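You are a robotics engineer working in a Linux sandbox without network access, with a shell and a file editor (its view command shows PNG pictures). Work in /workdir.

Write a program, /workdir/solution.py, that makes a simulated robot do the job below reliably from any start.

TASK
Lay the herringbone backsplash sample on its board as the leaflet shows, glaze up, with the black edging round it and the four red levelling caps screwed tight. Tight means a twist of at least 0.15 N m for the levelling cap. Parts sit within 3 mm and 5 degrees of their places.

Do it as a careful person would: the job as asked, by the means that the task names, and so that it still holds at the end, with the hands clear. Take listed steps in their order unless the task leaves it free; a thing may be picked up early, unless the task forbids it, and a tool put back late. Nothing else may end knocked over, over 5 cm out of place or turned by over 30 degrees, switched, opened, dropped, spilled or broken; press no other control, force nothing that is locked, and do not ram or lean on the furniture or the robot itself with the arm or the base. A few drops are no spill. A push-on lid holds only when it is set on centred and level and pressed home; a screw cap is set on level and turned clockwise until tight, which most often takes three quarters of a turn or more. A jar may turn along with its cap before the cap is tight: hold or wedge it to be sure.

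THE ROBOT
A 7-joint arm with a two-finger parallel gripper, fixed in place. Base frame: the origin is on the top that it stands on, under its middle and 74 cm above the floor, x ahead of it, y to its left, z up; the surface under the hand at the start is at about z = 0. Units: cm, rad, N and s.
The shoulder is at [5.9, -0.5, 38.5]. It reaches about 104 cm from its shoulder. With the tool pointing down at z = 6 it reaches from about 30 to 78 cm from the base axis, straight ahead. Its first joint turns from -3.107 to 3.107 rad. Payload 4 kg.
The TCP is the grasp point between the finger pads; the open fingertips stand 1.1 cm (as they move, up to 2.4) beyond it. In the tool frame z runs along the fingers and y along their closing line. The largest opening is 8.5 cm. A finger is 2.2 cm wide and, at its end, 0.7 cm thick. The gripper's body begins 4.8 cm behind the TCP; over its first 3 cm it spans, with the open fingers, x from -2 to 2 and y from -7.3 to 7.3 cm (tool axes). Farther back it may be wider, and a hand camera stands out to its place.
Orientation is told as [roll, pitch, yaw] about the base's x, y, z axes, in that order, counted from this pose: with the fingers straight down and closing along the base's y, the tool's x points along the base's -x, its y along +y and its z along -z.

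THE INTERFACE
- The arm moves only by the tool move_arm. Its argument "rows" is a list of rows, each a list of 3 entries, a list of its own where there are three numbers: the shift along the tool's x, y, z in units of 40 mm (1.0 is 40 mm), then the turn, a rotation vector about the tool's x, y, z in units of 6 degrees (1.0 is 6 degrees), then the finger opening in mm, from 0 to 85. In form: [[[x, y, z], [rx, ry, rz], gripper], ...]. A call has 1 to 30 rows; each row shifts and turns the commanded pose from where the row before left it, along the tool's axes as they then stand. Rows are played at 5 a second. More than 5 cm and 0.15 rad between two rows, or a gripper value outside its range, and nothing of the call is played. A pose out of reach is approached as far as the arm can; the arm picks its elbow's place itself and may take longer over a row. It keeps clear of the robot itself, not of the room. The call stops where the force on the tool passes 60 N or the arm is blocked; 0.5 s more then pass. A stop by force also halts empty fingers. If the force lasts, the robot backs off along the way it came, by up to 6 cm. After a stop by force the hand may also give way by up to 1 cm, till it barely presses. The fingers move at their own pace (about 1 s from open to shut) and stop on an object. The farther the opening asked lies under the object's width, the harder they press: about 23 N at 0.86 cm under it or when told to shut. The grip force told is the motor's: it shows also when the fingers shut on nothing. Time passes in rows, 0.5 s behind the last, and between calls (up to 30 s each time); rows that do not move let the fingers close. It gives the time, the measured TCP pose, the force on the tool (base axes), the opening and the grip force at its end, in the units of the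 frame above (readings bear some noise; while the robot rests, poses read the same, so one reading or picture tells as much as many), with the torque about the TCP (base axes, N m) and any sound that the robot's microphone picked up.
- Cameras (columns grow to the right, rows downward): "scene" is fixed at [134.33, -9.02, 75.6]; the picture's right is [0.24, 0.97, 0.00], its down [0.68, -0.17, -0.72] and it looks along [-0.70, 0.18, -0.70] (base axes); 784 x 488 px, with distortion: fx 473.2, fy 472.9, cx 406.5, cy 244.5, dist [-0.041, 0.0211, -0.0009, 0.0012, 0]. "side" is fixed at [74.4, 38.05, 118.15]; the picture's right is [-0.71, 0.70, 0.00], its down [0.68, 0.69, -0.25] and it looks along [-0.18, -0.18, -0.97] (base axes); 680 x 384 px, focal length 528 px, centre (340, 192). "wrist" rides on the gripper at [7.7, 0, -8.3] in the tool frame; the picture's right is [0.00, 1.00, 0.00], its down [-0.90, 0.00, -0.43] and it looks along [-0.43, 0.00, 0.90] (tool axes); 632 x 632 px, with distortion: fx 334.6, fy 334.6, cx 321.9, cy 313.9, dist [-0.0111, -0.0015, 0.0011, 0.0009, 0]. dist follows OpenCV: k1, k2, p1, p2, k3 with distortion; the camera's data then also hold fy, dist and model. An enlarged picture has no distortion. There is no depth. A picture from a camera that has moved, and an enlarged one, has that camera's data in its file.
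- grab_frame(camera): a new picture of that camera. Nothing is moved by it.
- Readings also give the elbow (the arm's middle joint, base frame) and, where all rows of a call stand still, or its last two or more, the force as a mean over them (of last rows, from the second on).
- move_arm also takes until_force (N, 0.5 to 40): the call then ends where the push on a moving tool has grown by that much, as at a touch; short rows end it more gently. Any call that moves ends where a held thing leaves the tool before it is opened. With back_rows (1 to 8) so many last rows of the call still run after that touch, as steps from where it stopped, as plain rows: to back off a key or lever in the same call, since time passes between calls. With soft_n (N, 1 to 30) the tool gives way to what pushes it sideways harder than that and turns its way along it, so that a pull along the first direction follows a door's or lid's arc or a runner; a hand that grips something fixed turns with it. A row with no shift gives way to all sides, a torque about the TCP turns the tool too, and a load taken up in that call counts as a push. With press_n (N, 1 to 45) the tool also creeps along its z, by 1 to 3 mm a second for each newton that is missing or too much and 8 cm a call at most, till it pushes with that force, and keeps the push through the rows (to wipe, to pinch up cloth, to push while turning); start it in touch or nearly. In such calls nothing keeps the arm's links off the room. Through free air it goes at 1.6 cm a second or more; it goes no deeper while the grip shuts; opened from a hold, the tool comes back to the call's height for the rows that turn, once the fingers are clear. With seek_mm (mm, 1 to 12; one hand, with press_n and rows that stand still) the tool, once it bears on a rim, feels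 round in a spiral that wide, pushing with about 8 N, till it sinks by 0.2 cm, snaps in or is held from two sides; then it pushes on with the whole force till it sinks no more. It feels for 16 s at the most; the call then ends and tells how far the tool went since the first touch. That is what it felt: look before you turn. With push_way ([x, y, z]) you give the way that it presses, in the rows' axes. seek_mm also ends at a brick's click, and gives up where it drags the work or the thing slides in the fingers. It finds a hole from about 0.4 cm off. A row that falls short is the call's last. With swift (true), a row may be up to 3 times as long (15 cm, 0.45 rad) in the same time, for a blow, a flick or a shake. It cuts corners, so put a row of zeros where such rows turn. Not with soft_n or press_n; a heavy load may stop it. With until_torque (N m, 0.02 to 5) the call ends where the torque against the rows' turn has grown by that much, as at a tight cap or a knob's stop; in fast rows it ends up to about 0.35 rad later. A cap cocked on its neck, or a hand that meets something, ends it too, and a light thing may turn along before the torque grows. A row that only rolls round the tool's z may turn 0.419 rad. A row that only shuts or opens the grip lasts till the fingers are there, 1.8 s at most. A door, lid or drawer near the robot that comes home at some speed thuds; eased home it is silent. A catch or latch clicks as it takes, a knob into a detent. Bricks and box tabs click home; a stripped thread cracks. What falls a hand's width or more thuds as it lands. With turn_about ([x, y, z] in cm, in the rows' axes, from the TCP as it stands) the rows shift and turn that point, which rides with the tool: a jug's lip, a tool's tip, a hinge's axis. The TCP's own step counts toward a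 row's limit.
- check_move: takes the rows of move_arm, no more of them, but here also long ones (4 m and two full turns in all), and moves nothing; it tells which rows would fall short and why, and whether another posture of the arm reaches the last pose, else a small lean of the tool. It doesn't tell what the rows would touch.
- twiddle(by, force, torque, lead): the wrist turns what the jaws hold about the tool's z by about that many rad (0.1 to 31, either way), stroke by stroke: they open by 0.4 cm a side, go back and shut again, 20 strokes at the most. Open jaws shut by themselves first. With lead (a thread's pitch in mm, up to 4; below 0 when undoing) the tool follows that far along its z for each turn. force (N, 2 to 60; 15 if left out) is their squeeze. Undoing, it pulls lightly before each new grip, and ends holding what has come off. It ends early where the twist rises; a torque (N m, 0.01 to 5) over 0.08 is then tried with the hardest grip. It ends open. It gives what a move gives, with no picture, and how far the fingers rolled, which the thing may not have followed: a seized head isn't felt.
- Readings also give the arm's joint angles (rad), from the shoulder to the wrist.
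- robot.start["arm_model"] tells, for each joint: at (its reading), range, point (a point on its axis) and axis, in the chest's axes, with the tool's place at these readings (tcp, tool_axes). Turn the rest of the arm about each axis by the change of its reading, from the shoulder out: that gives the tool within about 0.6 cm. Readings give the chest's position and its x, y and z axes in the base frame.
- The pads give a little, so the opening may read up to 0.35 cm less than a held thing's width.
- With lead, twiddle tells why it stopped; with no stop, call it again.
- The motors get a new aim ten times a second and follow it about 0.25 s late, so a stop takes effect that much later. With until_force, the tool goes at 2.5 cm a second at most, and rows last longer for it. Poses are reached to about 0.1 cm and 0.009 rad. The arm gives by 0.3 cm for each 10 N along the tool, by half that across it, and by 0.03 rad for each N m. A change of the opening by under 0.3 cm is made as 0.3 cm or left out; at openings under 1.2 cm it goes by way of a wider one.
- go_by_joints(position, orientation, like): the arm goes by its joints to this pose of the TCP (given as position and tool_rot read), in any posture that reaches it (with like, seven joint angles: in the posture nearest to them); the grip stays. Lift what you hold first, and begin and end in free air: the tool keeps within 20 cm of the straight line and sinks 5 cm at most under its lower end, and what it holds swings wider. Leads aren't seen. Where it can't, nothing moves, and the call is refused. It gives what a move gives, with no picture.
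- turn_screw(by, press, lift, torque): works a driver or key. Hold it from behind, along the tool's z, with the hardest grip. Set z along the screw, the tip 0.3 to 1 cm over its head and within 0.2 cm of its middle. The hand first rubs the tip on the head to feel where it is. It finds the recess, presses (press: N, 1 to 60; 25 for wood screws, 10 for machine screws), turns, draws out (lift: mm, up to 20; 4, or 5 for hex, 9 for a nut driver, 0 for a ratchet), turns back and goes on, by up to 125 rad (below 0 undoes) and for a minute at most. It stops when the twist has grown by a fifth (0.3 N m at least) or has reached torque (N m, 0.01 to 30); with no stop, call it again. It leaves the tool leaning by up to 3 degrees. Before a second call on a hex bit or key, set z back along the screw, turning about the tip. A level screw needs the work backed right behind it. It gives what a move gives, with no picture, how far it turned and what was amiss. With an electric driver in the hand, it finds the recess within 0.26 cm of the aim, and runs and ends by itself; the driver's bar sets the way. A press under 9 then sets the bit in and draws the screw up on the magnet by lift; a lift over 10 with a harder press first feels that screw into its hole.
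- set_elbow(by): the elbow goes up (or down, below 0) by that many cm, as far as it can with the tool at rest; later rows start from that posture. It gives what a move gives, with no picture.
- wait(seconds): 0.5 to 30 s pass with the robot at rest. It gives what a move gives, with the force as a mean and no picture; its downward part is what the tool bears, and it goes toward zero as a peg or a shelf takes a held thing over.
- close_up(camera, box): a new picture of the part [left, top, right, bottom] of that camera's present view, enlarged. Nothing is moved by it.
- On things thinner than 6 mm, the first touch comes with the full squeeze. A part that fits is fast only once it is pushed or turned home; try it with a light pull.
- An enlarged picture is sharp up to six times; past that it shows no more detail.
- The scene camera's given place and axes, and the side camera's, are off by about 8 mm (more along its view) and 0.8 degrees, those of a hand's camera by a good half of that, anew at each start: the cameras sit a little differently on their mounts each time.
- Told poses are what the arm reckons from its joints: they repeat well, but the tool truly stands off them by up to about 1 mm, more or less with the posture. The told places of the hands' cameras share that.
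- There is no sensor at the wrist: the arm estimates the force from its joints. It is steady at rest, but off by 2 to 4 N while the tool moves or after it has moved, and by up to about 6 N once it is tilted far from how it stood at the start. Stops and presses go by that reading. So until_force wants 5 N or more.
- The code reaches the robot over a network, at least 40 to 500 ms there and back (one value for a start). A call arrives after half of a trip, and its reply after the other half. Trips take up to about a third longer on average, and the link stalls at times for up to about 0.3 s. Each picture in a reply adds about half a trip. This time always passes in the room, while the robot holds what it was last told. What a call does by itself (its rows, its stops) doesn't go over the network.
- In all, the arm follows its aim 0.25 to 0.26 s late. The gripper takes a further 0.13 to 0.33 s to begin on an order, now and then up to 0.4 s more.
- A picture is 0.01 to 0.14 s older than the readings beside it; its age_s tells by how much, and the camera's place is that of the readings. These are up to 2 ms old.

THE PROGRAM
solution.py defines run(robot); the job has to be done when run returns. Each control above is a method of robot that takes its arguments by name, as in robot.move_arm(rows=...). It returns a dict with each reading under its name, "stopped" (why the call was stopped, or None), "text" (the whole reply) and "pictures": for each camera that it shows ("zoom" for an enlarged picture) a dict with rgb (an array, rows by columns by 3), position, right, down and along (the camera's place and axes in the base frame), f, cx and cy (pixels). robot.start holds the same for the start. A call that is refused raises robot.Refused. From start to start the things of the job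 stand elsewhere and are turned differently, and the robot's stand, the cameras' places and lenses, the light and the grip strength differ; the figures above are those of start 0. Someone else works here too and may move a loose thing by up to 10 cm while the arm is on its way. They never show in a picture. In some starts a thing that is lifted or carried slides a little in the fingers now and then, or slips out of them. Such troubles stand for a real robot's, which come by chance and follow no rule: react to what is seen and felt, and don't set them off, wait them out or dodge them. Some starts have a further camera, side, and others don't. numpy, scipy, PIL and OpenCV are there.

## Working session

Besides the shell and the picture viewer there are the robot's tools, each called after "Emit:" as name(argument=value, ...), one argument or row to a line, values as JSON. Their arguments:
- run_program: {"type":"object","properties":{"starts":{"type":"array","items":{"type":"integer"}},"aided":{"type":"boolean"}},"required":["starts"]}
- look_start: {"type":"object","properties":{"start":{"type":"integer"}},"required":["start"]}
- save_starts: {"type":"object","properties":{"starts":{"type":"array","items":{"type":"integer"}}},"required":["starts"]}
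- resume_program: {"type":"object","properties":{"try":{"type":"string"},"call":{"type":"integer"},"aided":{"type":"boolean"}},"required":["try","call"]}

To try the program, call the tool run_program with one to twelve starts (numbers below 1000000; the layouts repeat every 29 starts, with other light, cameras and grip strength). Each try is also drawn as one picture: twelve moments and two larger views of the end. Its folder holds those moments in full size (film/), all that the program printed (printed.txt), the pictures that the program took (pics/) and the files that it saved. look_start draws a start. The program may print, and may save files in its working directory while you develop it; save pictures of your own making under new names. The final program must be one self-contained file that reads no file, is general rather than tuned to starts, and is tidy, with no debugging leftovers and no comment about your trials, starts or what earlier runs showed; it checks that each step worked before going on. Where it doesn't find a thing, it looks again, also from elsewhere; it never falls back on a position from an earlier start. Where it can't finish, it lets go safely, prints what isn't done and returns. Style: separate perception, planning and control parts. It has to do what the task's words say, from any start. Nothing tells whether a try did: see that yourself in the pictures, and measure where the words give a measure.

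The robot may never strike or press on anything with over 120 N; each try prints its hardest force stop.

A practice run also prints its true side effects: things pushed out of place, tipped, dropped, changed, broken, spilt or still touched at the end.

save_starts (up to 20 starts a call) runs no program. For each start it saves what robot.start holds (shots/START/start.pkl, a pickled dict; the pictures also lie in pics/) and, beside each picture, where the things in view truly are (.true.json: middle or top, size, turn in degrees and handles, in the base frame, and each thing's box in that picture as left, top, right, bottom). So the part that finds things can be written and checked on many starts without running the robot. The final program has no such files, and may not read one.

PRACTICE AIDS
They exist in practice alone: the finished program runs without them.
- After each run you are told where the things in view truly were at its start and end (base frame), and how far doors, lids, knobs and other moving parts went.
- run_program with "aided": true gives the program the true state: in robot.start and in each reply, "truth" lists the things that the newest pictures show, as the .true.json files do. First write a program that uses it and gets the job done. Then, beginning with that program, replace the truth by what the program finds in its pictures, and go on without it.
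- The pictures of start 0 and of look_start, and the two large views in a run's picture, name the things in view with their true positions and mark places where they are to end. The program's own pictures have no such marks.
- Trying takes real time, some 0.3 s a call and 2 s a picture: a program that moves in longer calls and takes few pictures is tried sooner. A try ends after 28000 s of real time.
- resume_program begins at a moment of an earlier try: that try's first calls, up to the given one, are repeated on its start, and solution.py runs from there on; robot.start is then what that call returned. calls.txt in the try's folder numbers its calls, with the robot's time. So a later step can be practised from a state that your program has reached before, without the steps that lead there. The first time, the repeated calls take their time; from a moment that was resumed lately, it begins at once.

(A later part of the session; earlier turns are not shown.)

```bash
cd /workdir; cat src/c_planning.py
```

```text
# ======================================================================================================
# Planning
# ======================================================================================================

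FINGERS_DOWN = np.diag([1.0, -1.0, -1.0])
CLEARANCE = 1.2  # kept between the arm and tall things
LEAST_CLEARANCE = 0.9  # where there is no other way
GRIP_CLEARANCES = (1.17, 1.13, 1.08, LEAST_CLEARANCE)  # asked for in turn at the spot where a part is taken
CLUTTER_HEIGHT = 13.0
CLUTTER_WEIGHT = 0.05  # clearance lost for each cm too near to a patch on the table, which may be a mere shadow
SLIDING_OPENING = 1.6
RELEASE_HEIGHT = TILE_TOP + 0.08  # of the fingertips over the board: just above the tiles next door
SKEW, ROLL_BACK = 0.35, 1.05  # the hand's roll as it takes a rolled edging, and how far it then turns the other way
GENTLE_PITCHES = (0.0, 0.1, -0.1)
STEEP_PITCHES = (0.0, 0.1, -0.1, 0.25, -0.25, 0.4, -0.4, 0.55, 0.7, 0.82)


def hand_axes(angles):
    """Tool axes for heading, pitch and roll. The camera is toward the heading; pitch points the fingers that way."""
    return Rotation.from_euler("ZYX", np.asarray(angles) * [1, -1, 1]).as_matrix() @ FINGERS_DOWN


def hand_pose(point, heading, pitch=0.0, roll=0.0):
    return Frame(hand_axes((heading, pitch, roll)), np.array(point, float))


def coordinates(pose):
    """x, y, z, heading, pitch and roll, with the heading counted so that it stays within the wrist's range."""
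    heading, pitch, roll = Rotation.from_matrix(pose.axes @ FINGERS_DOWN).as_euler("ZYX")
    outward = np.arctan2(pose.origin[1], pose.origin[0])
    return np.array([*pose.origin, outward + wrap(heading - outward), -pitch, roll])


def between(start, end, stride, turn):
    """Coordinates on the straight way between two others, no more than a stride and a turn apart."""
    change = end - start
    count = max(np.linalg.norm(change[:3]) / stride, np.linalg.norm(change[3:]) / turn, 1)
    return np.linspace(start, end, int(np.ceil(count)) + 1)


def raised(pose, by):
    return Frame(pose.axes, pose.origin + by * UP)


def finger_points(opening, behind=(0.0,)):
    """Points on the fingers' inner and outer faces in the tool's frame, that far behind their tips."""
    sides = np.outer((-1, 1), (opening / 2, opening / 2 + FINGER_THICKNESS)).ravel()
    return box_corners(np.linspace(-1, 1, 5) * FINGER_WIDTH / 2, sides, fingertip(opening) - np.array(behind))


def lowest_finger(pose, opening):
    return pose(finger_points(opening))[:, 2].min()


def hand_balls(opening):
    """Balls (x, y, z, radius) in the tool's frame that wrap the hand and the wrist."""
    half, tip = opening / 2, fingertip(opening)
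    balls = [(0, 0, -9, 4.2), (0, 0, -13.5, 4.5), (0, 0, -18, 4.8), (0, 0, -22.5, 4.8), (0, 0, -27, 5.0),
             (-3.8, 0, -10, 2.0), (4.5, 0, -10, 2.5)]
    for side in (-1, 1):
        balls += [(0, side * (half + 0.3), tip - 1.0, 1.2), (0, side * (half + 0.6), tip - 3.0, 1.3),
                  (0, side * (half + 1.2), tip - 5.0, 1.9), (0, side * (3.9 + half / 3), -6.5, 2.2),
                  (7.7, side * 0.9, -9.2, 2.5), (6.0, side * 2.6, -15.5, 2.6)]
    return np.array(balls)


def prism_distance(one, other):
    """The distance from a solid, given the signed distances from its section and from its extent."""
    return np.hypot(np.maximum(one, 0), np.maximum(other, 0)) + np.minimum(np.maximum(one, other), 0)


def leaflet_distance(leaflet, points):
    """The distance from the sheet, from the foot that it stands on and from the strut between them."""
    x, y, z = np.moveaxis(leaflet.local(points), -1, 0)
    out, up = x * np.cos(SHEET_LEAN) + z * np.sin(SHEET_LEAN), z * np.cos(SHEET_LEAN) - x * np.sin(SHEET_LEAN)
    sheet = prism_distance(np.abs(out) - 0.3, up - SHEET_HEIGHT - 0.2)
    foot = prism_distance(np.abs(x + STAND_DEPTH / 2) - STAND_DEPTH / 2, z - 0.3)
    strut = np.maximum.reduce([out, up - SHEET_HEIGHT, -x - STAND_DEPTH])
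    return np.minimum(prism_distance(np.minimum(sheet, foot), np.abs(y) - SHEET_WIDTH / 2),
                      prism_distance(strut, np.abs(y) - 12))


class Linkage:
    """The arm as upper arm, forearm and hand, with the elbow up."""

    def __init__(self, start):
        model = start["arm_model"]
        chest = Frame(np.array(start["chest axes"], float).T, np.array(start["chest position"], float))
        points, axes = chest([*model["point"], model["tcp"]]), np.array(model["axis"]) @ chest.axes.T
        self.shoulder = np.array([*points[0, :2], points[1, 2]])
        self.upper, self.fore, self.hand = (abs((points[i + 2] - points[i]) @ axes[i + 1]) for i in (1, 3, 5))
        self.most_bend = model["range"][3][1] - 0.08

    def solve(self, origins, fingers):
        """Azimuth, the upper arm's lean, the elbow's bend, and where the elbow and the wrist are."""
        wrist = origins - self.hand * fingers
        reach = wrist - self.shoulder
        span, azimuth = np.linalg.norm(reach, axis=1), np.arctan2(reach[:, 1], reach[:, 0])
        bend = np.arccos(np.clip((span ** 2 - self.upper ** 2 - self.fore ** 2) / (2 * self.upper * self.fore), -1, 1))
        lean = np.arccos(reach[:, 2] / span) - np.arctan2(self.fore * np.sin(bend),
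                                                          self.upper + self.fore * np.cos(bend))
        upward = np.column_stack([np.sin(lean) * np.cos(azimuth), np.sin(lean) * np.sin(azimuth), np.cos(lean)])
        return azimuth, lean, bend, self.shoulder + self.upper * upward, wrist

    def posture(self, pose):
        """Joint angles near to those for a pose that is upright or leans along its heading."""
        azimuth, lean, bend, _, _ = (value[0] for value in self.solve(pose.origin[None], pose.axes[None, :, 2]))
        fingers = np.arctan2(pose.axes[:, 2] @ direction(azimuth), pose.axes[2, 2]) % (2 * np.pi)
        turn = wrap(coordinates(pose)[3] - azimuth)
        return [float(angle) for angle in (azimuth, lean, 0, bend, 0, fingers - lean - bend, turn)]

    def links(self, rows, fingers):
        """Whether each row of coordinates is in easy reach, and points along the arm for it."""
        azimuth, _, bend, elbow, wrist = self.solve(rows[:, :3], fingers)
        wrist_bend = np.arccos(np.clip(((wrist - elbow) * fingers).sum(axis=1) / self.fore, -1, 1))
        easy = ((bend > 0.33) & (bend < self.most_bend) & (wrist_bend < 1.9)
                & (np.abs(rows[:, 3] - azimuth) < 2.45) & (np.abs(azimuth) < 1.8))
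        points = [elbow + share * (wrist - elbow) for share in np.linspace(0, 1, 8)]
        points += [elbow + share * (self.shoulder - elbow) for share in np.linspace(0.1, 0.6, 6)]
        return easy, np.stack(points, axis=1)


def top_of(part):
    return heights(part.kind, part.frame).max()


@dataclass
class Scene:
    """What is known of the work: `laid` holds the part that lies in each finished place."""
    board: Frame
    leaflet: Frame
    table: Table = None
    loose: list = field(default_factory=list)
    laid: dict = field(default_factory=dict)

    def move_board(self, board):
        change, self.board = board * self.board.inverse(), board
        for part in self.laid.values():
            part.frame = change * part.frame

    def wanted(self, kind):
        return sum(place.kind is kind and place not in self.laid for place in PLACES)

    def lacks(self, kind):
        """Whether fewer parts of the kind are known for sure than are wanted."""
        return self.wanted(kind) > sum(part.kind is kind and part.score > 0 and not part.failures
                                       for part in self.loose)

    def is_on_stud(self, part):
        gaps = np.linalg.norm(self.board.local(part.frame.origin)[:2] - STUDS, axis=1)
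        return part.kind is CAP and part.frame.lean < 0.4 and gaps.min() < 0.9

    def slot_under(self, part):
        """The free place that an edging lies along, in it or on it; or None."""
        for place in PLACES:
            miss = place_frame(self.board, place).inverse() * part.frame
            if (part.kind.shape == "edging" and place.kind is part.kind and place not in self.laid
                    and np.all(np.abs([*miss.origin[:2], np.sin(miss.angle)]) < (2.5, 0.6, 0.05))):
                return place
        return None

    def low_distance(self, points, but=None):
        """The distance from the board with its rim, spacers and studs, and from the parts."""
        z, outside = points[..., 2], board_distance(self.board, points)
        rim = np.maximum(outside, -outside - RIM_WIDTH)
        gaps = [prism_distance(outside, z - BED), prism_distance(rim, z - RIM_TOP)]
        for middles, radius, top in ((STUDS, STUD_RADIUS, STUD_TOP), (SPACERS[:, :2], SPACER_RADIUS, RIM_TOP)):
            nearest = np.linalg.norm(self.board.local(points)[..., None, :2] - middles, axis=-1).min(axis=-1)
            gaps.append(prism_distance(nearest - radius, z - top))
        gaps += [prism_distance(part_distance(part, points), z - top_of(part))
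                 for part in (*self.loose, *self.laid.values()) if part is not but]
        return np.min(gaps, axis=0)

    def travel_height(self):
        """How high the underside of a carried part has to be."""
        return max([STUD_TOP, *map(top_of, (*self.loose, *self.laid.values()))]) + 0.9

    def above(self, pose, part):
        """The tool's pose at a part, raised as far as that part has to be for travel."""
        return raised(pose, self.travel_height() - heights(part.kind, part.frame).min())


@dataclass
class Move:
    """A part is to be carried to `goal`; or slid there along `track`, or by `nudges`, with the fingers on its top."""
    part: Part
    hold: Frame  # the tool in the part's frame
    opening: float
    goal: Frame
    cost: float
    place: Place = None
    track: list = None
    nudges: list = None

    @property
    def first_pose(self):
        return self.part.frame * self.hold


def holds(kind, pitches, astray=False):
    """(cost, the tool in the part's frame) for the ways of gripping a part across its width.

    A part that has gone astray may have to be taken farther from its middle, or with a smaller bite.
    """
    offsets = (0,) if kind is CAP else (0, -0.7, 0.7) if kind.length == kind.width else (0, -1, 1, -2.1, 2.1)
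    if astray and kind is not CAP:
        offsets += (-0.3 * kind.length, 0.3 * kind.length)
    leans = [(pitch, 0.0) for pitch in pitches]
    if kind.shape == "edging":
        leans += [(0.0, roll) for roll in (-0.08, 0.08, -0.16, 0.16)]
    lifts = (0, 0.2, 0.4) if astray else (0,)
    for turn, offset, (pitch, roll), lift in itertools.product(kind.turns, offsets, leans, lifts):
        pose = hand_pose(direction(turn) * (offset + np.sin(pitch) * FINGER_WIDTH / 2), turn, pitch, roll)
        pose = pose.nudged([0, 0, -fingertip(kind.grip_width), 0, 0, 0])
        height = kind.grip_height - min(abs(pitch), 0.1) * 1.2 + lift
        yield 1.5 * abs(offset) + 40 * abs(pitch) + 60 * abs(roll) + 20 * lift, raised(
            pose, height - lowest_finger(pose, kind.grip_width))


def cap_righting_holds(cap):
    """(cost, hold) for gripping a toppled cap, whose axis leans toward its x, from the side of its top."""
    for slant, (heading, sign) in itertools.product((0.0, 0.2, 0.4, 0.6, 0.8), ((np.pi, -1), (0.0, 1))):
        across = cap.frame.lean - slant  # between the fingers and the cap's axis
        if cap.is_upturned:
            tip = np.array([np.sin(across), 0, CAP_FLANGE / 2 - np.cos(across)])
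        else:
            across = np.clip(across, 0, QUARTER)
            tip = np.array([0.5 * np.sin(across), 0, 0.8 + np.sin(across) * FINGER_WIDTH / 2])
        if sign * slant < 0.65:
            yield 5 * abs(slant - 0.6), hand_pose(tip, heading, sign * across).nudged(
                [0, 0, -fingertip(cap.grip_width), 0, 0, 0])


def skew_holds(edging, sides):
    """(cost, hold) for gripping an edging askew: to have room to roll it back, or to lean off a thing beside it."""
    offsets = (0, -1.5, 1.5, -3, 3, -0.3 * edging.kind.length, 0.3 * edging.kind.length)
    for side, (heading, sign), offset in itertools.product(sides, ((0, 1), (np.pi, -1)), offsets):
        yield abs(offset), hand_pose((offset, 0, 0.78), heading, 0, sign * side * SKEW).nudged(
            [0, 0, -fingertip(edging.grip_width), 0, 0, 0])


def ways_to_hold(part, pitches):
    """(cost, hold) for the part as it lies."""
    if part.kind is CAP and part.is_toppled:
        return list(cap_righting_holds(part))
    usual = list(holds(part.kind, pitches, part.astray))
    if part.roll:
        return [*skew_holds(part, [np.sign(part.roll)]), *((cost + 50, hold) for cost, hold in usual)]
    if part.kind.shape == "edging" and not part.astray:
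        return usual + [(cost + 70, hold) for cost, hold in skew_holds(part, (-1, 1))]
    return usual


def is_askew(hold):
    return abs(hold.axes[2, 1]) > 0.8 * SKEW


def feels_rolled(part, hold, width):
    """Whether an edging that was thought upright is as wide between the fingers as only a rolled one is."""
    return part.kind.shape == "edging" and not part.is_toppled and width > part.kind.width + 0.05 + abs(hold.axes[2, 1])


def pressing_pose(point, heading, pitch, opening):
    """The tool with the lowest edge of its fingertips on a point."""
    edge = [-np.sign(pitch) * FINGER_WIDTH / 2, 0, fingertip(opening)]
    return hand_pose(point - hand_axes((heading, pitch, 0)) @ edge, heading, pitch)


def squared(hold):
    """The hold once the closing pads have rolled the part square to them; in a skew grip friction prevents that."""
    roll = 0.0 if is_askew(hold) else np.arcsin(hold.axes[2, 1])
    return hold.nudged([0, 0, fingertip(0), roll, 0, 0]).nudged([0, 0, -fingertip(0), 0, 0, 0])


def landing_lean(part, hold):
    """How a shifted part is set down: level, or if it is toppled so that it falls onto its next face."""
    if is_askew(hold):
        edge = Frame.level(0, np.sign(part.roll) * part.kind.width / 2)
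        return edge.nudged([0, 0, 0, -np.sign(part.roll) * ROLL_BACK, 0, 0]) * edge.inverse()
    if part.kind is not CAP or not part.is_toppled:
        return Frame.level(0, 0)
    lean = np.clip(np.arccos(-hold.axes[2, 2]) - 0.6, 0, 2.1 if part.is_upturned else 0.55)
    frame = Frame.level(0, 0).nudged([0, 0, 0, 0, lean, 0])
    return raised(frame, -frame(np.vstack(cap_solids()))[:, 2].min())


def release_pose(move, hold):
    """Where the tool lets go of a part that it holds in that way."""
    pose = move.goal * hold
    if move.place is None or move.part.kind is CAP:
        return pose
    return raised(pose, max(RELEASE_HEIGHT - lowest_finger(pose, move.part.grip_width), 0))


def away_from_studs(place):
    """The direction, in the board's frame, that takes a part off the studs beside its place, not under it."""
    frame, push = Frame.level(place.x, place.y, 0, place.angle), np.zeros(3)
    half = np.array([place.kind.length, place.kind.width, 0]) / 2
    for stud in frame.local(np.column_stack([STUDS, np.zeros(4)])):
< truncated lines 300-405 >
...pe == "tile" else 0.05) * away_from_rim(place)
        target = place_frame(scene.board * Frame.level(*bias), place)
        studs = scene.board(np.column_stack([STUDS, np.zeros(4)]))
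        pitches = (0.0,) if part.kind is CAP else GENTLE_PITCHES
        square_grips = (grip for grip in self.grips(part, pitches) if not is_askew(grip[1]))
        for cost, hold, opening in itertools.islice(square_grips, 24):
            options = [Move(part, hold, opening, target * Frame.level(0, 0, 0, turn), cost, place)
                       for turn in part.kind.turns]
            poses = [release_pose(move, squared(hold)) for move in options]
            for move, pose, strain in zip(options, poses, self.strain(poses, WIDEST if part.kind is CAP else opening)):
                fingers = pose(finger_points(part.grip_width + 0.4))
                if np.isfinite(strain) and np.linalg.norm((fingers[:, None] - studs)[..., :2], axis=-1).min() > 0.85:
                    moves.append(replace(move, cost=cost + strain))
        return min(moves, key=lambda move: move.cost, default=None)

    def is_handy(self, part, frame):
        """Whether the part could be gripped from straight above, with reach to spare, if it lay there."""
        if not 27 < np.linalg.norm((frame.origin - self.linkage.shoulder)[:2]) < 70.5:
            return False
        poses = [frame * hold for cost, hold in holds(part.kind, (0.0,)) if cost == 0]
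        strains = self.strain(poses, WIDEST)
        return any(strain < 4 and self.finger_room(pose, part) >= 1.0 for pose, strain in zip(poses, strains))

    def obstacles(self, part, margin):
        """A lookup of what lies at points round the part: one bit for each loose part, the top bit for the rest."""
        scene, scale, half = self.scene, 4, 200
        steps = np.arange(-half, half + 1) / scale
        points = box_corners(steps, steps, (0,)).reshape(len(steps), -1, 3) + part.frame.origin * [1, 1, 0]
        fixed = np.minimum.reduce([board_distance(scene.board, points), leaflet_distance(scene.leaflet, points) - 0.7,
                                   scene.table.room(points)])
        bits = (fixed < margin).astype(np.int64) << 62
        for index, other in enumerate(scene.loose[:62]):
            if other is not part:
                bits |= (part_distance(other, points) < margin).astype(np.int64) << index

        def lookup(places):
            """For x, y and angle of the part along the last axis, the bits of all that it would touch."""
            x, y = np.meshgrid(np.linspace(-0.5, 0.5, int(part.kind.length / 1.3) + 2) * part.kind.length,
                               np.linspace(-0.5, 0.5, 4) * part.kind.width)
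            spots = (places[..., :1] + 1j * places[..., 1:2] - complex(*part.frame.origin[:2])
                     + (x + 1j * y).ravel() * np.exp(1j * places[..., 2:])) * scale
            rows, columns = (np.clip(np.rint(v).astype(int) + half, 0, 2 * half) for v in (spots.real, spots.imag))
            return np.bitwise_or.reduce(bits[rows, columns], axis=-1)
        return lookup

    def places_round(self, part, radius, spacing, turns):
        """x, y and angle for the part at places within easy reach, and what it costs to bring it there."""
        steps = np.arange(-radius, radius + 0.1, spacing)
        change = box_corners(steps, steps, turns)
        places = change + [*part.frame.origin[:2], part.frame.angle]
        span = np.linalg.norm(places[:, :2] - self.linkage.shoulder[:2], axis=1)
        cost = np.hypot(change[:, 0], change[:, 1]) + 8 * np.abs(change[:, 2])
        order = [i for i in np.argsort(cost) if 27 < span[i] < 70.5]
        return places[order], cost[order]

    def slides(self, part):
        """(move, the parts in its way) for straight slides that make a tile handy, those least hindered first."""
        ends, costs = self.places_round(part, 33, 1.5, np.radians([0, -15, 15, -30, 30, -50, 50, -70, 70]))
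        start, lookup = np.array([*part.frame.origin[:2], part.frame.angle]), self.obstacles(part, 0.4)
        met = self.obstacles(part, 1.5)(ends)
        for share in np.linspace(0.06, 1, 16):
            met |= lookup(start + share * (ends - start))
        costs = costs + [np.inf if bits >> 62 else 100 * bin(bits).count("1") for bits in met]
        for index in np.argsort(costs)[:min(np.isfinite(costs).sum(), 300)]:
            blockers = [other for bit, other in enumerate(self.scene.loose[:62]) if met[index] >> bit & 1]
            others = [other for other in self.scene.loose if other not in blockers]
            unhindered = Planner(self.linkage, replace(self.scene, loose=others), self.grip_clearance)
            goal = Frame.level(*ends[index, :2], 0, ends[index, 2])
            track = unhindered.is_handy(part, goal) and unhindered.track(part, goal)
            if track:
                hold = part.frame.inverse() * track[0]
                yield Move(part, hold, SLIDING_OPENING, goal, 20 + costs[index], track=track), blockers

    def track(self, part, goal):
        """Poses for fingers that press on a tile, if need be near its end, and take it to the goal; or None."""
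        def are_free(poses):
            return np.isfinite(self.strain(poses, SLIDING_OPENING, 4, self.grip_clearance))

        turn, stretch = wrap(goal.angle - part.frame.angle), (part.kind.length - part.kind.width) / 2
        outward = np.arctan2(part.frame.origin[1], part.frame.origin[0] - self.linkage.shoulder[0])
        near_end = -np.sign(part.frame.axes[:, 0] @ direction(outward)) * (stretch + 0.8)
        pitches = np.array([*STEEP_PITCHES[3:], 0.95])
        for along, swing in itertools.product((0, near_end), (0, -0.25, 0.25, -0.5, 0.5, -0.8, 0.8, -1.3, 1.3)):
            ends = np.array([[*frame([along, 0, part.kind.height]), outward + swing + turned]
                             for frame, turned in ((part.frame, 0), (goal, turn))])
            usable = [pitches[are_free([pressing_pose(end[:3], end[3], pitch, SLIDING_OPENING) for pitch in pitches])]
                      for end in ends]
            pairs = sorted((pair for pair in itertools.product(*usable) if pair[0] * pair[1] > 0),
                           key=lambda pair: abs(pair[0]) + 2 * abs(pair[0] - pair[1]))
            for pair in pairs[:4]:
                poses = [pressing_pose(row[:3], *row[3:], SLIDING_OPENING)
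                         for row in np.linspace(*np.column_stack([ends, pair]), 13)]
                if are_free(poses).all() and all(self.body_is_clear(pose, part, SLIDING_OPENING) for pose in poses):
                    return poses
        return None

    def shifting(self, part, keep_clear=None):
        """A move that sets the part down on a free spot where it is handy, or None."""
        grips = list(itertools.islice(self.grips(part, STEEP_PITCHES), 4))
        if not grips:
            return None
        spots, costs = self.places_round(part, 42, 2.0, np.radians(np.arange(-90, 91, 30)))
        free = self.obstacles(part, 3.5 if part.is_toppled else 2.0)(spots) == 0
        leans = [landing_lean(part, hold) for _, hold, _ in grips]
        for spot, cost in zip(spots[free], costs[free]):
            level = Frame.level(*spot[:2], 0, spot[2])
            if keep_clear is not None and part_distance(Part(part.kind, level), keep_clear).min() < 7:
                continue
            strains = self.strain([level * lean * hold for lean, (_, hold, _) in zip(leans, grips)], WIDEST)
            for lean, (effort, hold, opening), strain in zip(leans, grips, strains):
                if strain < 25 and self.finger_room(level * lean * hold, part) >= 1.0 and self.is_handy(part, level):
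                    return Move(part, hold, opening, level * lean, 50 + effort + cost)
        return None

    def fetching(self, part, depth=2):
        """A move that brings a part nearer to being handy: of that part, or of one in its way; or None."""
        slidable = part.kind.shape == "tile" and not part.astray
        slide, blockers = next(self.slides(part), (None, ())) if slidable else (None, ())
        if slide and not blockers:
            return slide
        move = self.shifting(part)
        if move or not depth:
            return move
        way = np.linspace(part.frame.origin, slide.goal.origin, 12) if slide else part.frame.origin[None]
        beside = [p for p in self.scene.loose
                  if p is not part and part_distance(p, part.frame(part_corners(part.kind))).min() < 3]
        for other in sorted(blockers or beside, key=lambda p: np.linalg.norm(p.frame.origin)):
            move = self.shifting(other, way) or self.fetching(other, depth - 1)
            if move:
                return replace(move, cost=move.cost + 100)
        return None

    def nudging(self, part, place):
        """A move for a tile that has just missed its cell, or an edging that has fallen on its slot; or None."""
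        target = place_frame(self.scene.board, place)
        miss = target.inverse() * part.frame
        if (part.kind.shape == "tile" and np.linalg.norm(miss.origin[:2]) < 2.0 and miss.origin[2] < 1.3
                and np.abs(wrap(miss.angle + part.kind.turns)).min() < 0.3):
            return Move(part, None, 0.0, target, 0.0, place, nudges=tile_nudges(part, target))
        if self.scene.slot_under(part) is place and not part.failures:
            return Move(part, None, 0.0, target, 0.0, place)
        return None

    def next_move(self, place):
        """The next thing to do so that a part comes to the place, or None. Strays are dealt with first."""
        movable = [part for part in self.scene.loose if part.failures < 4]
        strays = [part for part in movable if part.astray]
        for parts, clearance in itertools.product((strays, movable), GRIP_CLEARANCES):
            planner = Planner(self.linkage, self.scene, clearance)
            suited = [part for part in parts if part.kind is place.kind]
            for plan, chosen in ((lambda part: planner.nudging(part, place), suited),
                                 (lambda part: planner.laying(part, place), suited),
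                                 (planner.fetching, strays if parts is strays else suited)):
                moves = [move for move in map(plan, chosen) if move]
                if moves:
                    return min(moves, key=lambda move: move.cost + 15 * (move.part.failures + (not move.part.score)))
        return None

    def touching(self, point, angle, opening, near):
        """A pose, as like `near` as may be, with the fingertips on a point and square to that angle; or None."""
        options = box_corners(angle + QUARTER * np.arange(4), (0, 0.1, -0.1, 0.25), (0,))[:, :2]
        poses = [pressing_pose(point, heading, pitch, opening) for heading, pitch in options]
        costs = 8 * np.abs(wrap(options[:, 0] - coordinates(near)[3])) + 150 * np.abs(options[:, 1])
        costs += self.strain(poses, opening)
        return poses[np.argmin(costs)] if np.isfinite(costs).any() else None

    def viewpoint(self, point, distance, near, mount):
        """A pose, as like `near` as may be, from which the wrist camera sees the point above the fingers."""
        heading, pitch = coordinates(near)[3:5]
        options = box_corners((0, -0.5, 0.5, -1, 1, -1.6, 1.6, -2.4, 2.4), (0, 0.2, -0.2, 0.45, -0.45, 0.7),
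                              (1, 1.4, 2))
        poses, costs = [], []
        for (turn, lean, stretch), rise in itertools.product(options, (0.14, 0.4)):
            pose = hand_pose(np.zeros(3), heading + turn, np.clip(pitch + lean, -0.45, 0.85))
            sight = mount(distance * stretch * np.array([0, -np.sin(rise), np.cos(rise)]))
            poses.append(Frame(pose.axes, point - pose(sight)))
            costs.append(6 * abs(turn) + 8 * abs(lean) + 8 * (stretch - 1) + 4 * rise)
        costs = costs + self.strain(poses, WIDEST, 0)
        for index in np.argsort(costs)[:np.isfinite(costs).sum()]:
            line = np.linspace(poses[index](mount.origin), point, 30)[:-3]
            if (lowest_finger(poses[index], 0) > self.scene.travel_height()
                    and leaflet_distance(self.scene.leaflet, line).min() > 2):
                return poses[index]
        return None

    def route(self, start, goal, opening, load=None):
        """Poses to pass on a free way to the goal, as low and as short as may be; or None."""
        first, last = coordinates(start), coordinates(goal)
        roomy = min(CLEARANCE, *self.clearance([first, last], opening, load))
        for needed, count in ((roomy, 600), (roomy, 2000), (min(roomy, LEAST_CLEARANCE), 2000)):
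            def is_free(a, b):
                return self.clearance(between(a, b, 1.5, 0.1), opening, load).min() > needed - 0.05

            if is_free(first, last):
                return [goal]
            stops = self.roadmap_way(first, last, count, needed, opening, load)
            way, at = [], 0
            while stops and at < len(stops) - 1:
                at = max(i for i in range(at + 1, len(stops)) if i == at + 1 or is_free(stops[at], stops[i]))
                way.append(hand_pose(stops[at][:3], *stops[at][3:]))
            if way:
                return way
        return None

    def roadmap_way(self, first, last, count, needed, opening, load):
        """The shortest free chain through coordinates that are strewn round the straight way; or None."""
        random = np.random.default_rng(count)
        shares = np.clip(random.uniform(-0.2, 1.2, (count, 2)), 0, 1)
        nodes = first + shares[:, [0, 0, 0, 1, 0, 0]] * (last - first)
        nodes[:, :2] += random.normal(size=(count, 2)) * random.choice([3, 8, 16], (count, 1))
        nodes[:, 3] += random.normal(size=count) * random.choice([0, 0.6], count)
        leans = random.choice([0, 0, 0, 0.25, -0.25], count)
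        nodes[:, 4] += leans
        nodes[:, 2] += random.choice([0, 0, 0, 0, 9, 19, 29], count) + np.abs(leans) * (load[0].length if load else 4)
        nodes = np.vstack([first, last, nodes[self.clearance(nodes, opening, load) > needed]])
        scaled = nodes * [1, 1, 1, 10, 20, 20]
        lengths, near = (found[:, 1:] for found in cKDTree(scaled).query(scaled, min(13, len(nodes))))
        rows = np.linspace(nodes[:, None], nodes[near], 10)[1:-1].reshape(-1, 6)
        gaps = np.concatenate([self.clearance(chunk, opening, load) for chunk in np.array_split(rows, 8)])
        one, slot = np.nonzero(gaps.reshape(8, *near.shape).min(axis=0) > needed - 0.05)
        heights = nodes[one, 2] + nodes[near[one, slot], 2]
        costs = lengths[one, slot] * (heights if load else 1) + 1e-6
        graph = csr_matrix((costs, (one, near[one, slot])), shape=(len(nodes),) * 2)
        onward, chain = dijkstra(graph, directed=False, indices=1, return_predecessors=True)[1], [0]
        while chain[-1] not in (1, -9999):
            chain.append(onward[chain[-1]])
        return list(nodes[chain]) if chain[-1] == 1 else None
```

```bash
cd /workdir; sed -n 298,408p src/c_planning.py
```

```text
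    half = np.array([place.kind.length, place.kind.width, 0]) / 2
    for stud in frame.local(np.column_stack([STUDS, np.zeros(4)])):
        gap = np.clip(stud, -half, half) - stud
        if 0 < np.linalg.norm(gap) < 0.6:
            push += frame.axes @ gap / np.linalg.norm(gap)
    return np.clip(push, -1, 1)


def away_from_rim(place):
    """The direction, in the board's frame, from the rim's square edge toward the spacers' slopes."""
    corners = Frame.level(place.x - RIM_MIDDLE[0], place.y - RIM_MIDDLE[1], 0, place.angle)(part_corners(place.kind))
    near = np.abs(corners[:, :2]) > RIM_INSIDE - 0.2
    return np.array([*-np.sign((np.sign(corners[:, :2]) * near).sum(axis=0)), 0])


def towards(board, frame):
    """The direction across a part that points to the middle of the board."""
    return frame.axes[:, 1] * np.sign(frame.local(board.origin)[1])


def tile_nudges(tile, target):
    """Small steps that take a tile from where it lies to its cell, and then round it: wider after each failure."""
    frame = tile.frame
    turn = min((wrap(target.angle + QUARTER * count - frame.angle) for count in range(4)), key=abs)
    start, end = np.array([*frame.origin[:2], frame.angle]), np.array([*target.origin[:2], frame.angle + turn])
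    count = max(np.linalg.norm(end[:2] - start[:2]) / 0.4, abs(turn) / 0.06)
    way = [Frame.level(x, y, 0, angle) for x, y, angle in np.linspace(start, end, int(count) + 2)]
    ring = 0.2 * max(tile.failures, 1) * np.array([(1, 1), (-1, 1), (-1, -1), (1, -1), (1, 1), (0, 0)])
    way += [way[-1] * Frame.level(x, y) for x, y in ring]
    return [after * before.inverse() for before, after in zip(way, way[1:])]


def edging_nudges(onward, inward):
    """Small steps that take an edging off the rim, in a zigzag along its slot, and then to and fro till it sinks."""
    steps = [0.2 * inward] + [0.35 * onward + 0.25 * sign * inward for sign in (0, -1, 1, -1, 1, 0, 0, 0)]
    steps += [-0.2 * inward] + [-0.7 * onward, 0.7 * onward] * 4
    return [Frame.level(*step) for step in steps]


class Planner:
    """Chooses grips, ways and viewpoints that the arm can reach without touching anything."""

    def __init__(self, linkage, scene, grip_clearance=LEAST_CLEARANCE):
        self.linkage, self.scene, self.grip_clearance = linkage, scene, grip_clearance

    def clearance(self, rows, opening, load=None):
        """How far the arm and a held (kind, frame in the tool's) stay from tall things; -9 out of reach."""
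        rows = np.atleast_2d(rows)
        axes, balls = hand_axes(rows[:, 3:]), hand_balls(opening)
        if load:
            kind, frame = load
            stretch, radius = (kind.length - kind.width) / 2, 0.6 * kind.width
            middles = frame([(x, 0, kind.height / 2) for x in np.linspace(-stretch, stretch, 15)])
            balls = np.vstack([balls, np.column_stack([middles, np.full(15, radius)])])
        easy, links = self.linkage.links(rows, axes[:, :, 2])
        centres = rows[:, None, :3] + np.einsum("nij,bj->nbi", axes, balls[:, :3])
        gaps = [leaflet_distance(self.scene.leaflet, centres) - balls[:, 3],
                leaflet_distance(self.scene.leaflet, links) - 5.5,
                np.linalg.norm(centres[..., :2] - self.linkage.shoulder[:2], axis=-1) - 7.5 - balls[:, 3]]
        if self.scene.table:
            clutter = prism_distance(self.scene.table.clutter_distance(centres), centres[..., 2] - CLUTTER_HEIGHT)
            spare = clutter - balls[:, 3] - 1.0
            gaps.append(CLEARANCE + np.maximum(spare, CLUTTER_WEIGHT * spare))
        return np.where(easy, np.concatenate(gaps, axis=1).min(axis=1), -9.0)

    def strain(self, poses, opening, lift=6.0, least=LEAST_CLEARANCE):
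        """What it costs to work at each pose and to rise from it; infinite where that can't be done."""
        rows = np.array([coordinates(pose) for pose in poses])
        gap = np.minimum(self.clearance(rows, opening), self.clearance(rows + [0, 0, lift, 0, 0, 0], opening))
        twist = np.abs(rows[:, 3] - np.arctan2(rows[:, 1], rows[:, 0]))
        cost = twist + 6 * np.maximum(twist - 1.7, 0) + np.maximum(4 - gap, 0) + 25 * (gap < CLEARANCE)
        return np.where(gap >= least, cost, np.inf)

    def body_is_clear(self, pose, part, opening):
        """Whether the hand behind its fingers stays off the table, the board and the other parts."""
        body = hand_balls(opening)
        body = body[body[:, 2] < -2]
        centres = pose(body[:, :3])
        return (np.minimum(self.scene.low_distance(centres, part), centres[:, 2]) - body[:, 3]).min() > 0.2

    def finger_room(self, pose, part):
        """The room beside the fingers as they hold the part; none if the hand's body meets something low."""
        if not self.body_is_clear(pose, part, part.grip_width):
            return 0.0
        for room in (1.4, 1.0, 0.7, 0.5):
            fingers = np.vstack([finger_points(part.grip_width + 2 * out, (0, 0.8, 1.6, 2.4, 3.2))
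                                 for out in (0, room / 2, room)])
            if self.scene.low_distance(pose(fingers), part).min() > 0:
                return room
        return 0.0

    def grips(self, part, pitches):
        """(cost, hold, opening) for the grips that suit the part where it lies, the best first."""
        costs, ways = zip(*ways_to_hold(part, pitches))
        costs = costs + 5 * part.failures * np.random.default_rng(part.failures).random(len(costs))
        costs += self.strain([part.frame * hold for hold in ways], part.grip_width + 1.4, least=self.grip_clearance)
        most = 0.6 if self.scene.slot_under(part) else np.inf  # so that the outer finger comes down on the rim
        for index in np.argsort(costs)[:np.isfinite(costs).sum()]:
            room = min(self.finger_room(part.frame * ways[index], part), most)
            if room:
                yield costs[index] + 3 * (1.4 - room), ways[index], part.grip_width + room

    def laying(self, part, place):
        """The best move that takes the part straight to its place, or None."""
        scene, moves = self.scene, []
        if part.is_toppled:
            return None
        bias = 0.04 * away_from_studs(place) + (0.1 if part.kind.shape == "tile" else 0.05) * away_from_rim(place)
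        target = place_frame(scene.board * Frame.level(*bias), place)
        studs = scene.board(np.column_stack([STUDS, np.zeros(4)]))
        pitches = (0.0,) if part.kind is CAP else GENTLE_PITCHES
```

```bash
cd /workdir; diff -r src_059 src | head -300; cat dev/b.sh; cat dev/build.py
```

```text
diff -r src_059/b_perception.py src/b_perception.py
766a767,785
> def bare_table(plan, beside):
>     """The plain areas of a plan that adjoin the parts and have the shade of what lies beside these."""
>     if (beside & plan.seen).sum() < 200:
>         return np.zeros_like(beside)
>     off = plan.shades - np.median(plan.shades[beside & plan.seen], axis=0)
>     rough = cv2.morphologyEx(off.astype(np.float32), cv2.MORPH_GRADIENT, np.ones((3, 3))).max(axis=2)
>     plain = (plan.seen & (rough < 0.12) & (np.abs(off[..., 1:]).max(axis=2) < 0.1)
>              & (off[..., 0] > -0.45) & (off[..., 0] < 0.25))
>     plain = cv2.morphologyEx(plain.astype(np.uint8), cv2.MORPH_OPEN, np.ones((3, 3)))
>     count, labels = cv2.connectedComponents(plain, connectivity=4)
>     touching = np.bincount(labels[beside], minlength=count) > 40
>     return touching[labels] & (labels > 0)
> 
> 
> def convex_area(mask):
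>     mask = mask.astype(np.uint8)
>     return cv2.fillConvexPoly(np.zeros_like(mask), cv2.convexHull(cv2.findNonZero(mask)), 1)
> 
> 
768c787,789
<     """Where the table top was seen bare or under a part, and where other things stand on it."""
---
>     """Where the table top was seen bare or under a part, and where tall things may stand on it."""
>     LOW = 5.0  # a spot counts as free of tall things if the table shows through the air this high above it
>     OWN_RADIUS = 27.0  # round the robot's middle, for its foot and the shadow of that
774,787c795,803
<         beside, top = (gaps > 1.0) & (gaps < 2.5), gaps < 1.0
<         for plan in plans:
<             if (beside & plan.seen).sum() < 200:
<                 continue
<             off = plan.shades - np.median(plan.shades[beside & plan.seen], axis=0)
<             rough = cv2.morphologyEx(off.astype(np.float32), cv2.MORPH_GRADIENT, np.ones((3, 3))).max(axis=2)
<             plain = (plan.seen & (rough < 0.12) & (np.abs(off[..., 1:]).max(axis=2) < 0.1)
<                      & (off[..., 0] > -0.45) & (off[..., 0] < 0.25))
<             plain = cv2.morphologyEx(plain.astype(np.uint8), cv2.MORPH_OPEN, np.ones((3, 3)))
<             count, labels = cv2.connectedComponents(plain, connectivity=4)
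<             touching = np.bincount(labels[beside], minlength=count) > 40
<             top |= touching[labels] & (labels > 0)
<         top = cv2.morphologyEx(top.astype(np.uint8), cv2.MORPH_CLOSE, self.plan.disc(3))
<         whole = cv2.fillConvexPoly(np.zeros_like(top), cv2.convexHull(cv2.findNonZero(top)), 1)
---
>         under, beside = gaps < 1.0, (gaps > 1.0) & (gaps < 2.5)
>         bare = [bare_table(plan, beside) for plan in plans]
>         votes = np.sum(bare, axis=0) + 2 * under
>         top = cv2.morphologyEx((votes > 0).astype(np.uint8), cv2.MORPH_CLOSE, self.plan.disc(3))
>         clutter = cv2.erode(convex_area(top), self.plan.disc(6)) * (1 - top)
>         for view, plan, shown in zip(views, plans, bare):
>             eye = view.camera.origin
>             behind = eye + (points - eye) * eye[2] / (eye[2] - self.LOW)
>             clutter *= ~self._read(shown | (under & plan.seen), behind)
789,790c805,807
<         clutter = cv2.morphologyEx((whole - top) * (stand > 6), cv2.MORPH_OPEN, self.plan.disc(2.5))
<         self.inset = cv2.distanceTransform(top, cv2.DIST_L2, 3) / self.plan.scale
---
>         clutter *= (stand > 6) & (np.linalg.norm(points, axis=-1) > self.OWN_RADIUS)
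>         clutter = cv2.morphologyEx(clutter, cv2.MORPH_OPEN, self.plan.disc(4.5))
>         self.inset = cv2.distanceTransform(top * convex_area(votes > 1), cv2.DIST_L2, 3) / self.plan.scale
diff -r src_059/c_planning.py src/c_planning.py
7c7,8
< LEAST_CLEARANCE = 0.9  # where there is no other way; patches that may be mere marks on the table count as this
---
> LEAST_CLEARANCE = 0.9  # where there is no other way
> GRIP_CLEARANCES = (1.17, 1.13, 1.08, LEAST_CLEARANCE)  # asked for in turn at the spot where a part is taken
8a10
> CLUTTER_WEIGHT = 0.05  # clearance lost for each cm too near to a patch on the table, which may be a mere shadow
232,236c234,238
< def edging_righting_holds(edging):
<     """(cost, hold) for gripping a rolled edging askew, so that the hand has room to roll it back."""
<     skew = SKEW * np.sign(edging.roll)
<     for (heading, sign), offset in itertools.product(((0, 1), (np.pi, -1)), (0, -1.5, 1.5, -3, 3)):
<         yield abs(offset), hand_pose((offset, 0, 0.78), heading, 0, sign * skew).nudged(
---
> def skew_holds(edging, sides):
>     """(cost, hold) for gripping an edging askew: to have room to roll it back, or to lean off a thing beside it."""
>     offsets = (0, -1.5, 1.5, -3, 3, -0.3 * edging.kind.length, 0.3 * edging.kind.length)
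>     for side, (heading, sign), offset in itertools.product(sides, ((0, 1), (np.pi, -1)), offsets):
>         yield abs(offset), hand_pose((offset, 0, 0.78), heading, 0, sign * side * SKEW).nudged(
245c247,251
<     return [*edging_righting_holds(part), *((cost + 50, hold) for cost, hold in usual)] if part.roll else usual
---
>     if part.roll:
>         return [*skew_holds(part, [np.sign(part.roll)]), *((cost + 50, hold) for cost, hold in usual)]
>     if part.kind.shape == "edging" and not part.astray:
>         return usual + [(cost + 70, hold) for cost, hold in skew_holds(part, (-1, 1))]
>     return usual
334,335c340,341
<     def __init__(self, linkage, scene):
<         self.linkage, self.scene = linkage, scene
---
>     def __init__(self, linkage, scene, grip_clearance=LEAST_CLEARANCE):
>         self.linkage, self.scene, self.grip_clearance = linkage, scene, grip_clearance
353c359,360
<             gaps.append(np.maximum(clutter - balls[:, 3] + CLEARANCE, LEAST_CLEARANCE + 0.01))
---
>             spare = clutter - balls[:, 3] - 1.0
>             gaps.append(CLEARANCE + np.maximum(spare, CLUTTER_WEIGHT * spare))
356c363
<     def strain(self, poses, opening, lift=6.0):
---
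>     def strain(self, poses, opening, lift=6.0, least=LEAST_CLEARANCE):
362c369
<         return np.where(gap >= LEAST_CLEARANCE, cost, np.inf)
---
>         return np.where(gap >= least, cost, np.inf)
386c393
<         costs += self.strain([part.frame * hold for hold in ways], part.grip_width + 1.4)
---
>         costs += self.strain([part.frame * hold for hold in ways], part.grip_width + 1.4, least=self.grip_clearance)
402c409,410
<         for cost, hold, opening in itertools.islice(self.grips(part, pitches), 24):
---
>         square_grips = (grip for grip in self.grips(part, pitches) if not is_askew(grip[1]))
>         for cost, hold, opening in itertools.islice(square_grips, 24):
463c471
<             unhindered = Planner(self.linkage, replace(self.scene, loose=others))
---
>             unhindered = Planner(self.linkage, replace(self.scene, loose=others), self.grip_clearance)
471a480,482
>         def are_free(poses):
>             return np.isfinite(self.strain(poses, SLIDING_OPENING, 4, self.grip_clearance))
> 
479,480c490,491
<             usable = [pitches[np.isfinite(self.strain([pressing_pose(end[:3], end[3], pitch, SLIDING_OPENING)
<                                                        for pitch in pitches], SLIDING_OPENING, 4))] for end in ends]
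---
>             usable = [pitches[are_free([pressing_pose(end[:3], end[3], pitch, SLIDING_OPENING) for pitch in pitches])]
>                       for end in ends]
486,487c497
<                 if (np.isfinite(self.strain(poses, SLIDING_OPENING, 4).max())
<                         and all(self.body_is_clear(pose, part, SLIDING_OPENING) for pose in poses)):
---
>                 if are_free(poses).all() and all(self.body_is_clear(pose, part, SLIDING_OPENING) for pose in poses):
542c552,553
<         for parts in (strays, movable):
---
>         for parts, clearance in itertools.product((strays, movable), GRIP_CLEARANCES):
>             planner = Planner(self.linkage, self.scene, clearance)
544,546c555,557
<             for plan, chosen in ((lambda part: self.nudging(part, place), suited),
<                                  (lambda part: self.laying(part, place), suited),
<                                  (self.fetching, strays if parts is strays else suited)):
---
>             for plan, chosen in ((lambda part: planner.nudging(part, place), suited),
>                                  (lambda part: planner.laying(part, place), suited),
>                                  (planner.fetching, strays if parts is strays else suited)):
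diff -r src_059/e_job.py src/e_job.py
40c40
<     def travel(self, goal):
---
>     def travel(self, goal, opening=None):
41a42,43
>         if opening is not None:
>             self.arm.set_fingers(opening)
243,244c245
<         self.travel(raised(first, self.scene.travel_height() - move.part.kind.height))
<         arm.set_fingers(move.opening)
---
>         self.travel(raised(first, self.scene.travel_height() - move.part.kind.height), move.opening)
253,254c254
<         self.travel(self.scene.above(pose, part))
<         arm.set_fingers(move.opening)
---
>         self.travel(self.scene.above(pose, part), move.opening)
#!/bin/bash
# condensed anomalies of all runs with a prefix
cd /workdir; python3 dev/brief.py $(cd runs; ls -d $1_*) | grep -v "cap at.*: \(M \)*L twNone tw[0-9.]* tw[A-Za-z0-9.]* tw0\.[0-9]* -\?0\.0[0-9]* *$" | sed 's/SWEEP cal \[\[.*\], (/cal(/; s/a move was stopped: stopped in row [0-9]*: the held thing left the tool; th/slip/g; s/ \[[0-9.]*s\]//g; s/SLIP#[0-9]* !#[0-9]*\[slip\] PUTBACK !#[0-9]*\[slip\]/SLIP/g' | cut -c1-${2:-300}; cat runs/$1_*/printed.txt
"""python3 dev/build.py [final] -> solution.py"""
import sys,glob
src='\n\n'.join(open(f).read().rstrip('\n')+'\n' for f in sorted(glob.glob('/workdir/src/*.py')))
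if 'final' not in sys.argv:
    import os
    src+='\n\n'+open('/workdir/dev/shim.py').read()
open('/workdir/solution.py','w').write(src)
print(len(src.splitlines()),'lines')
```

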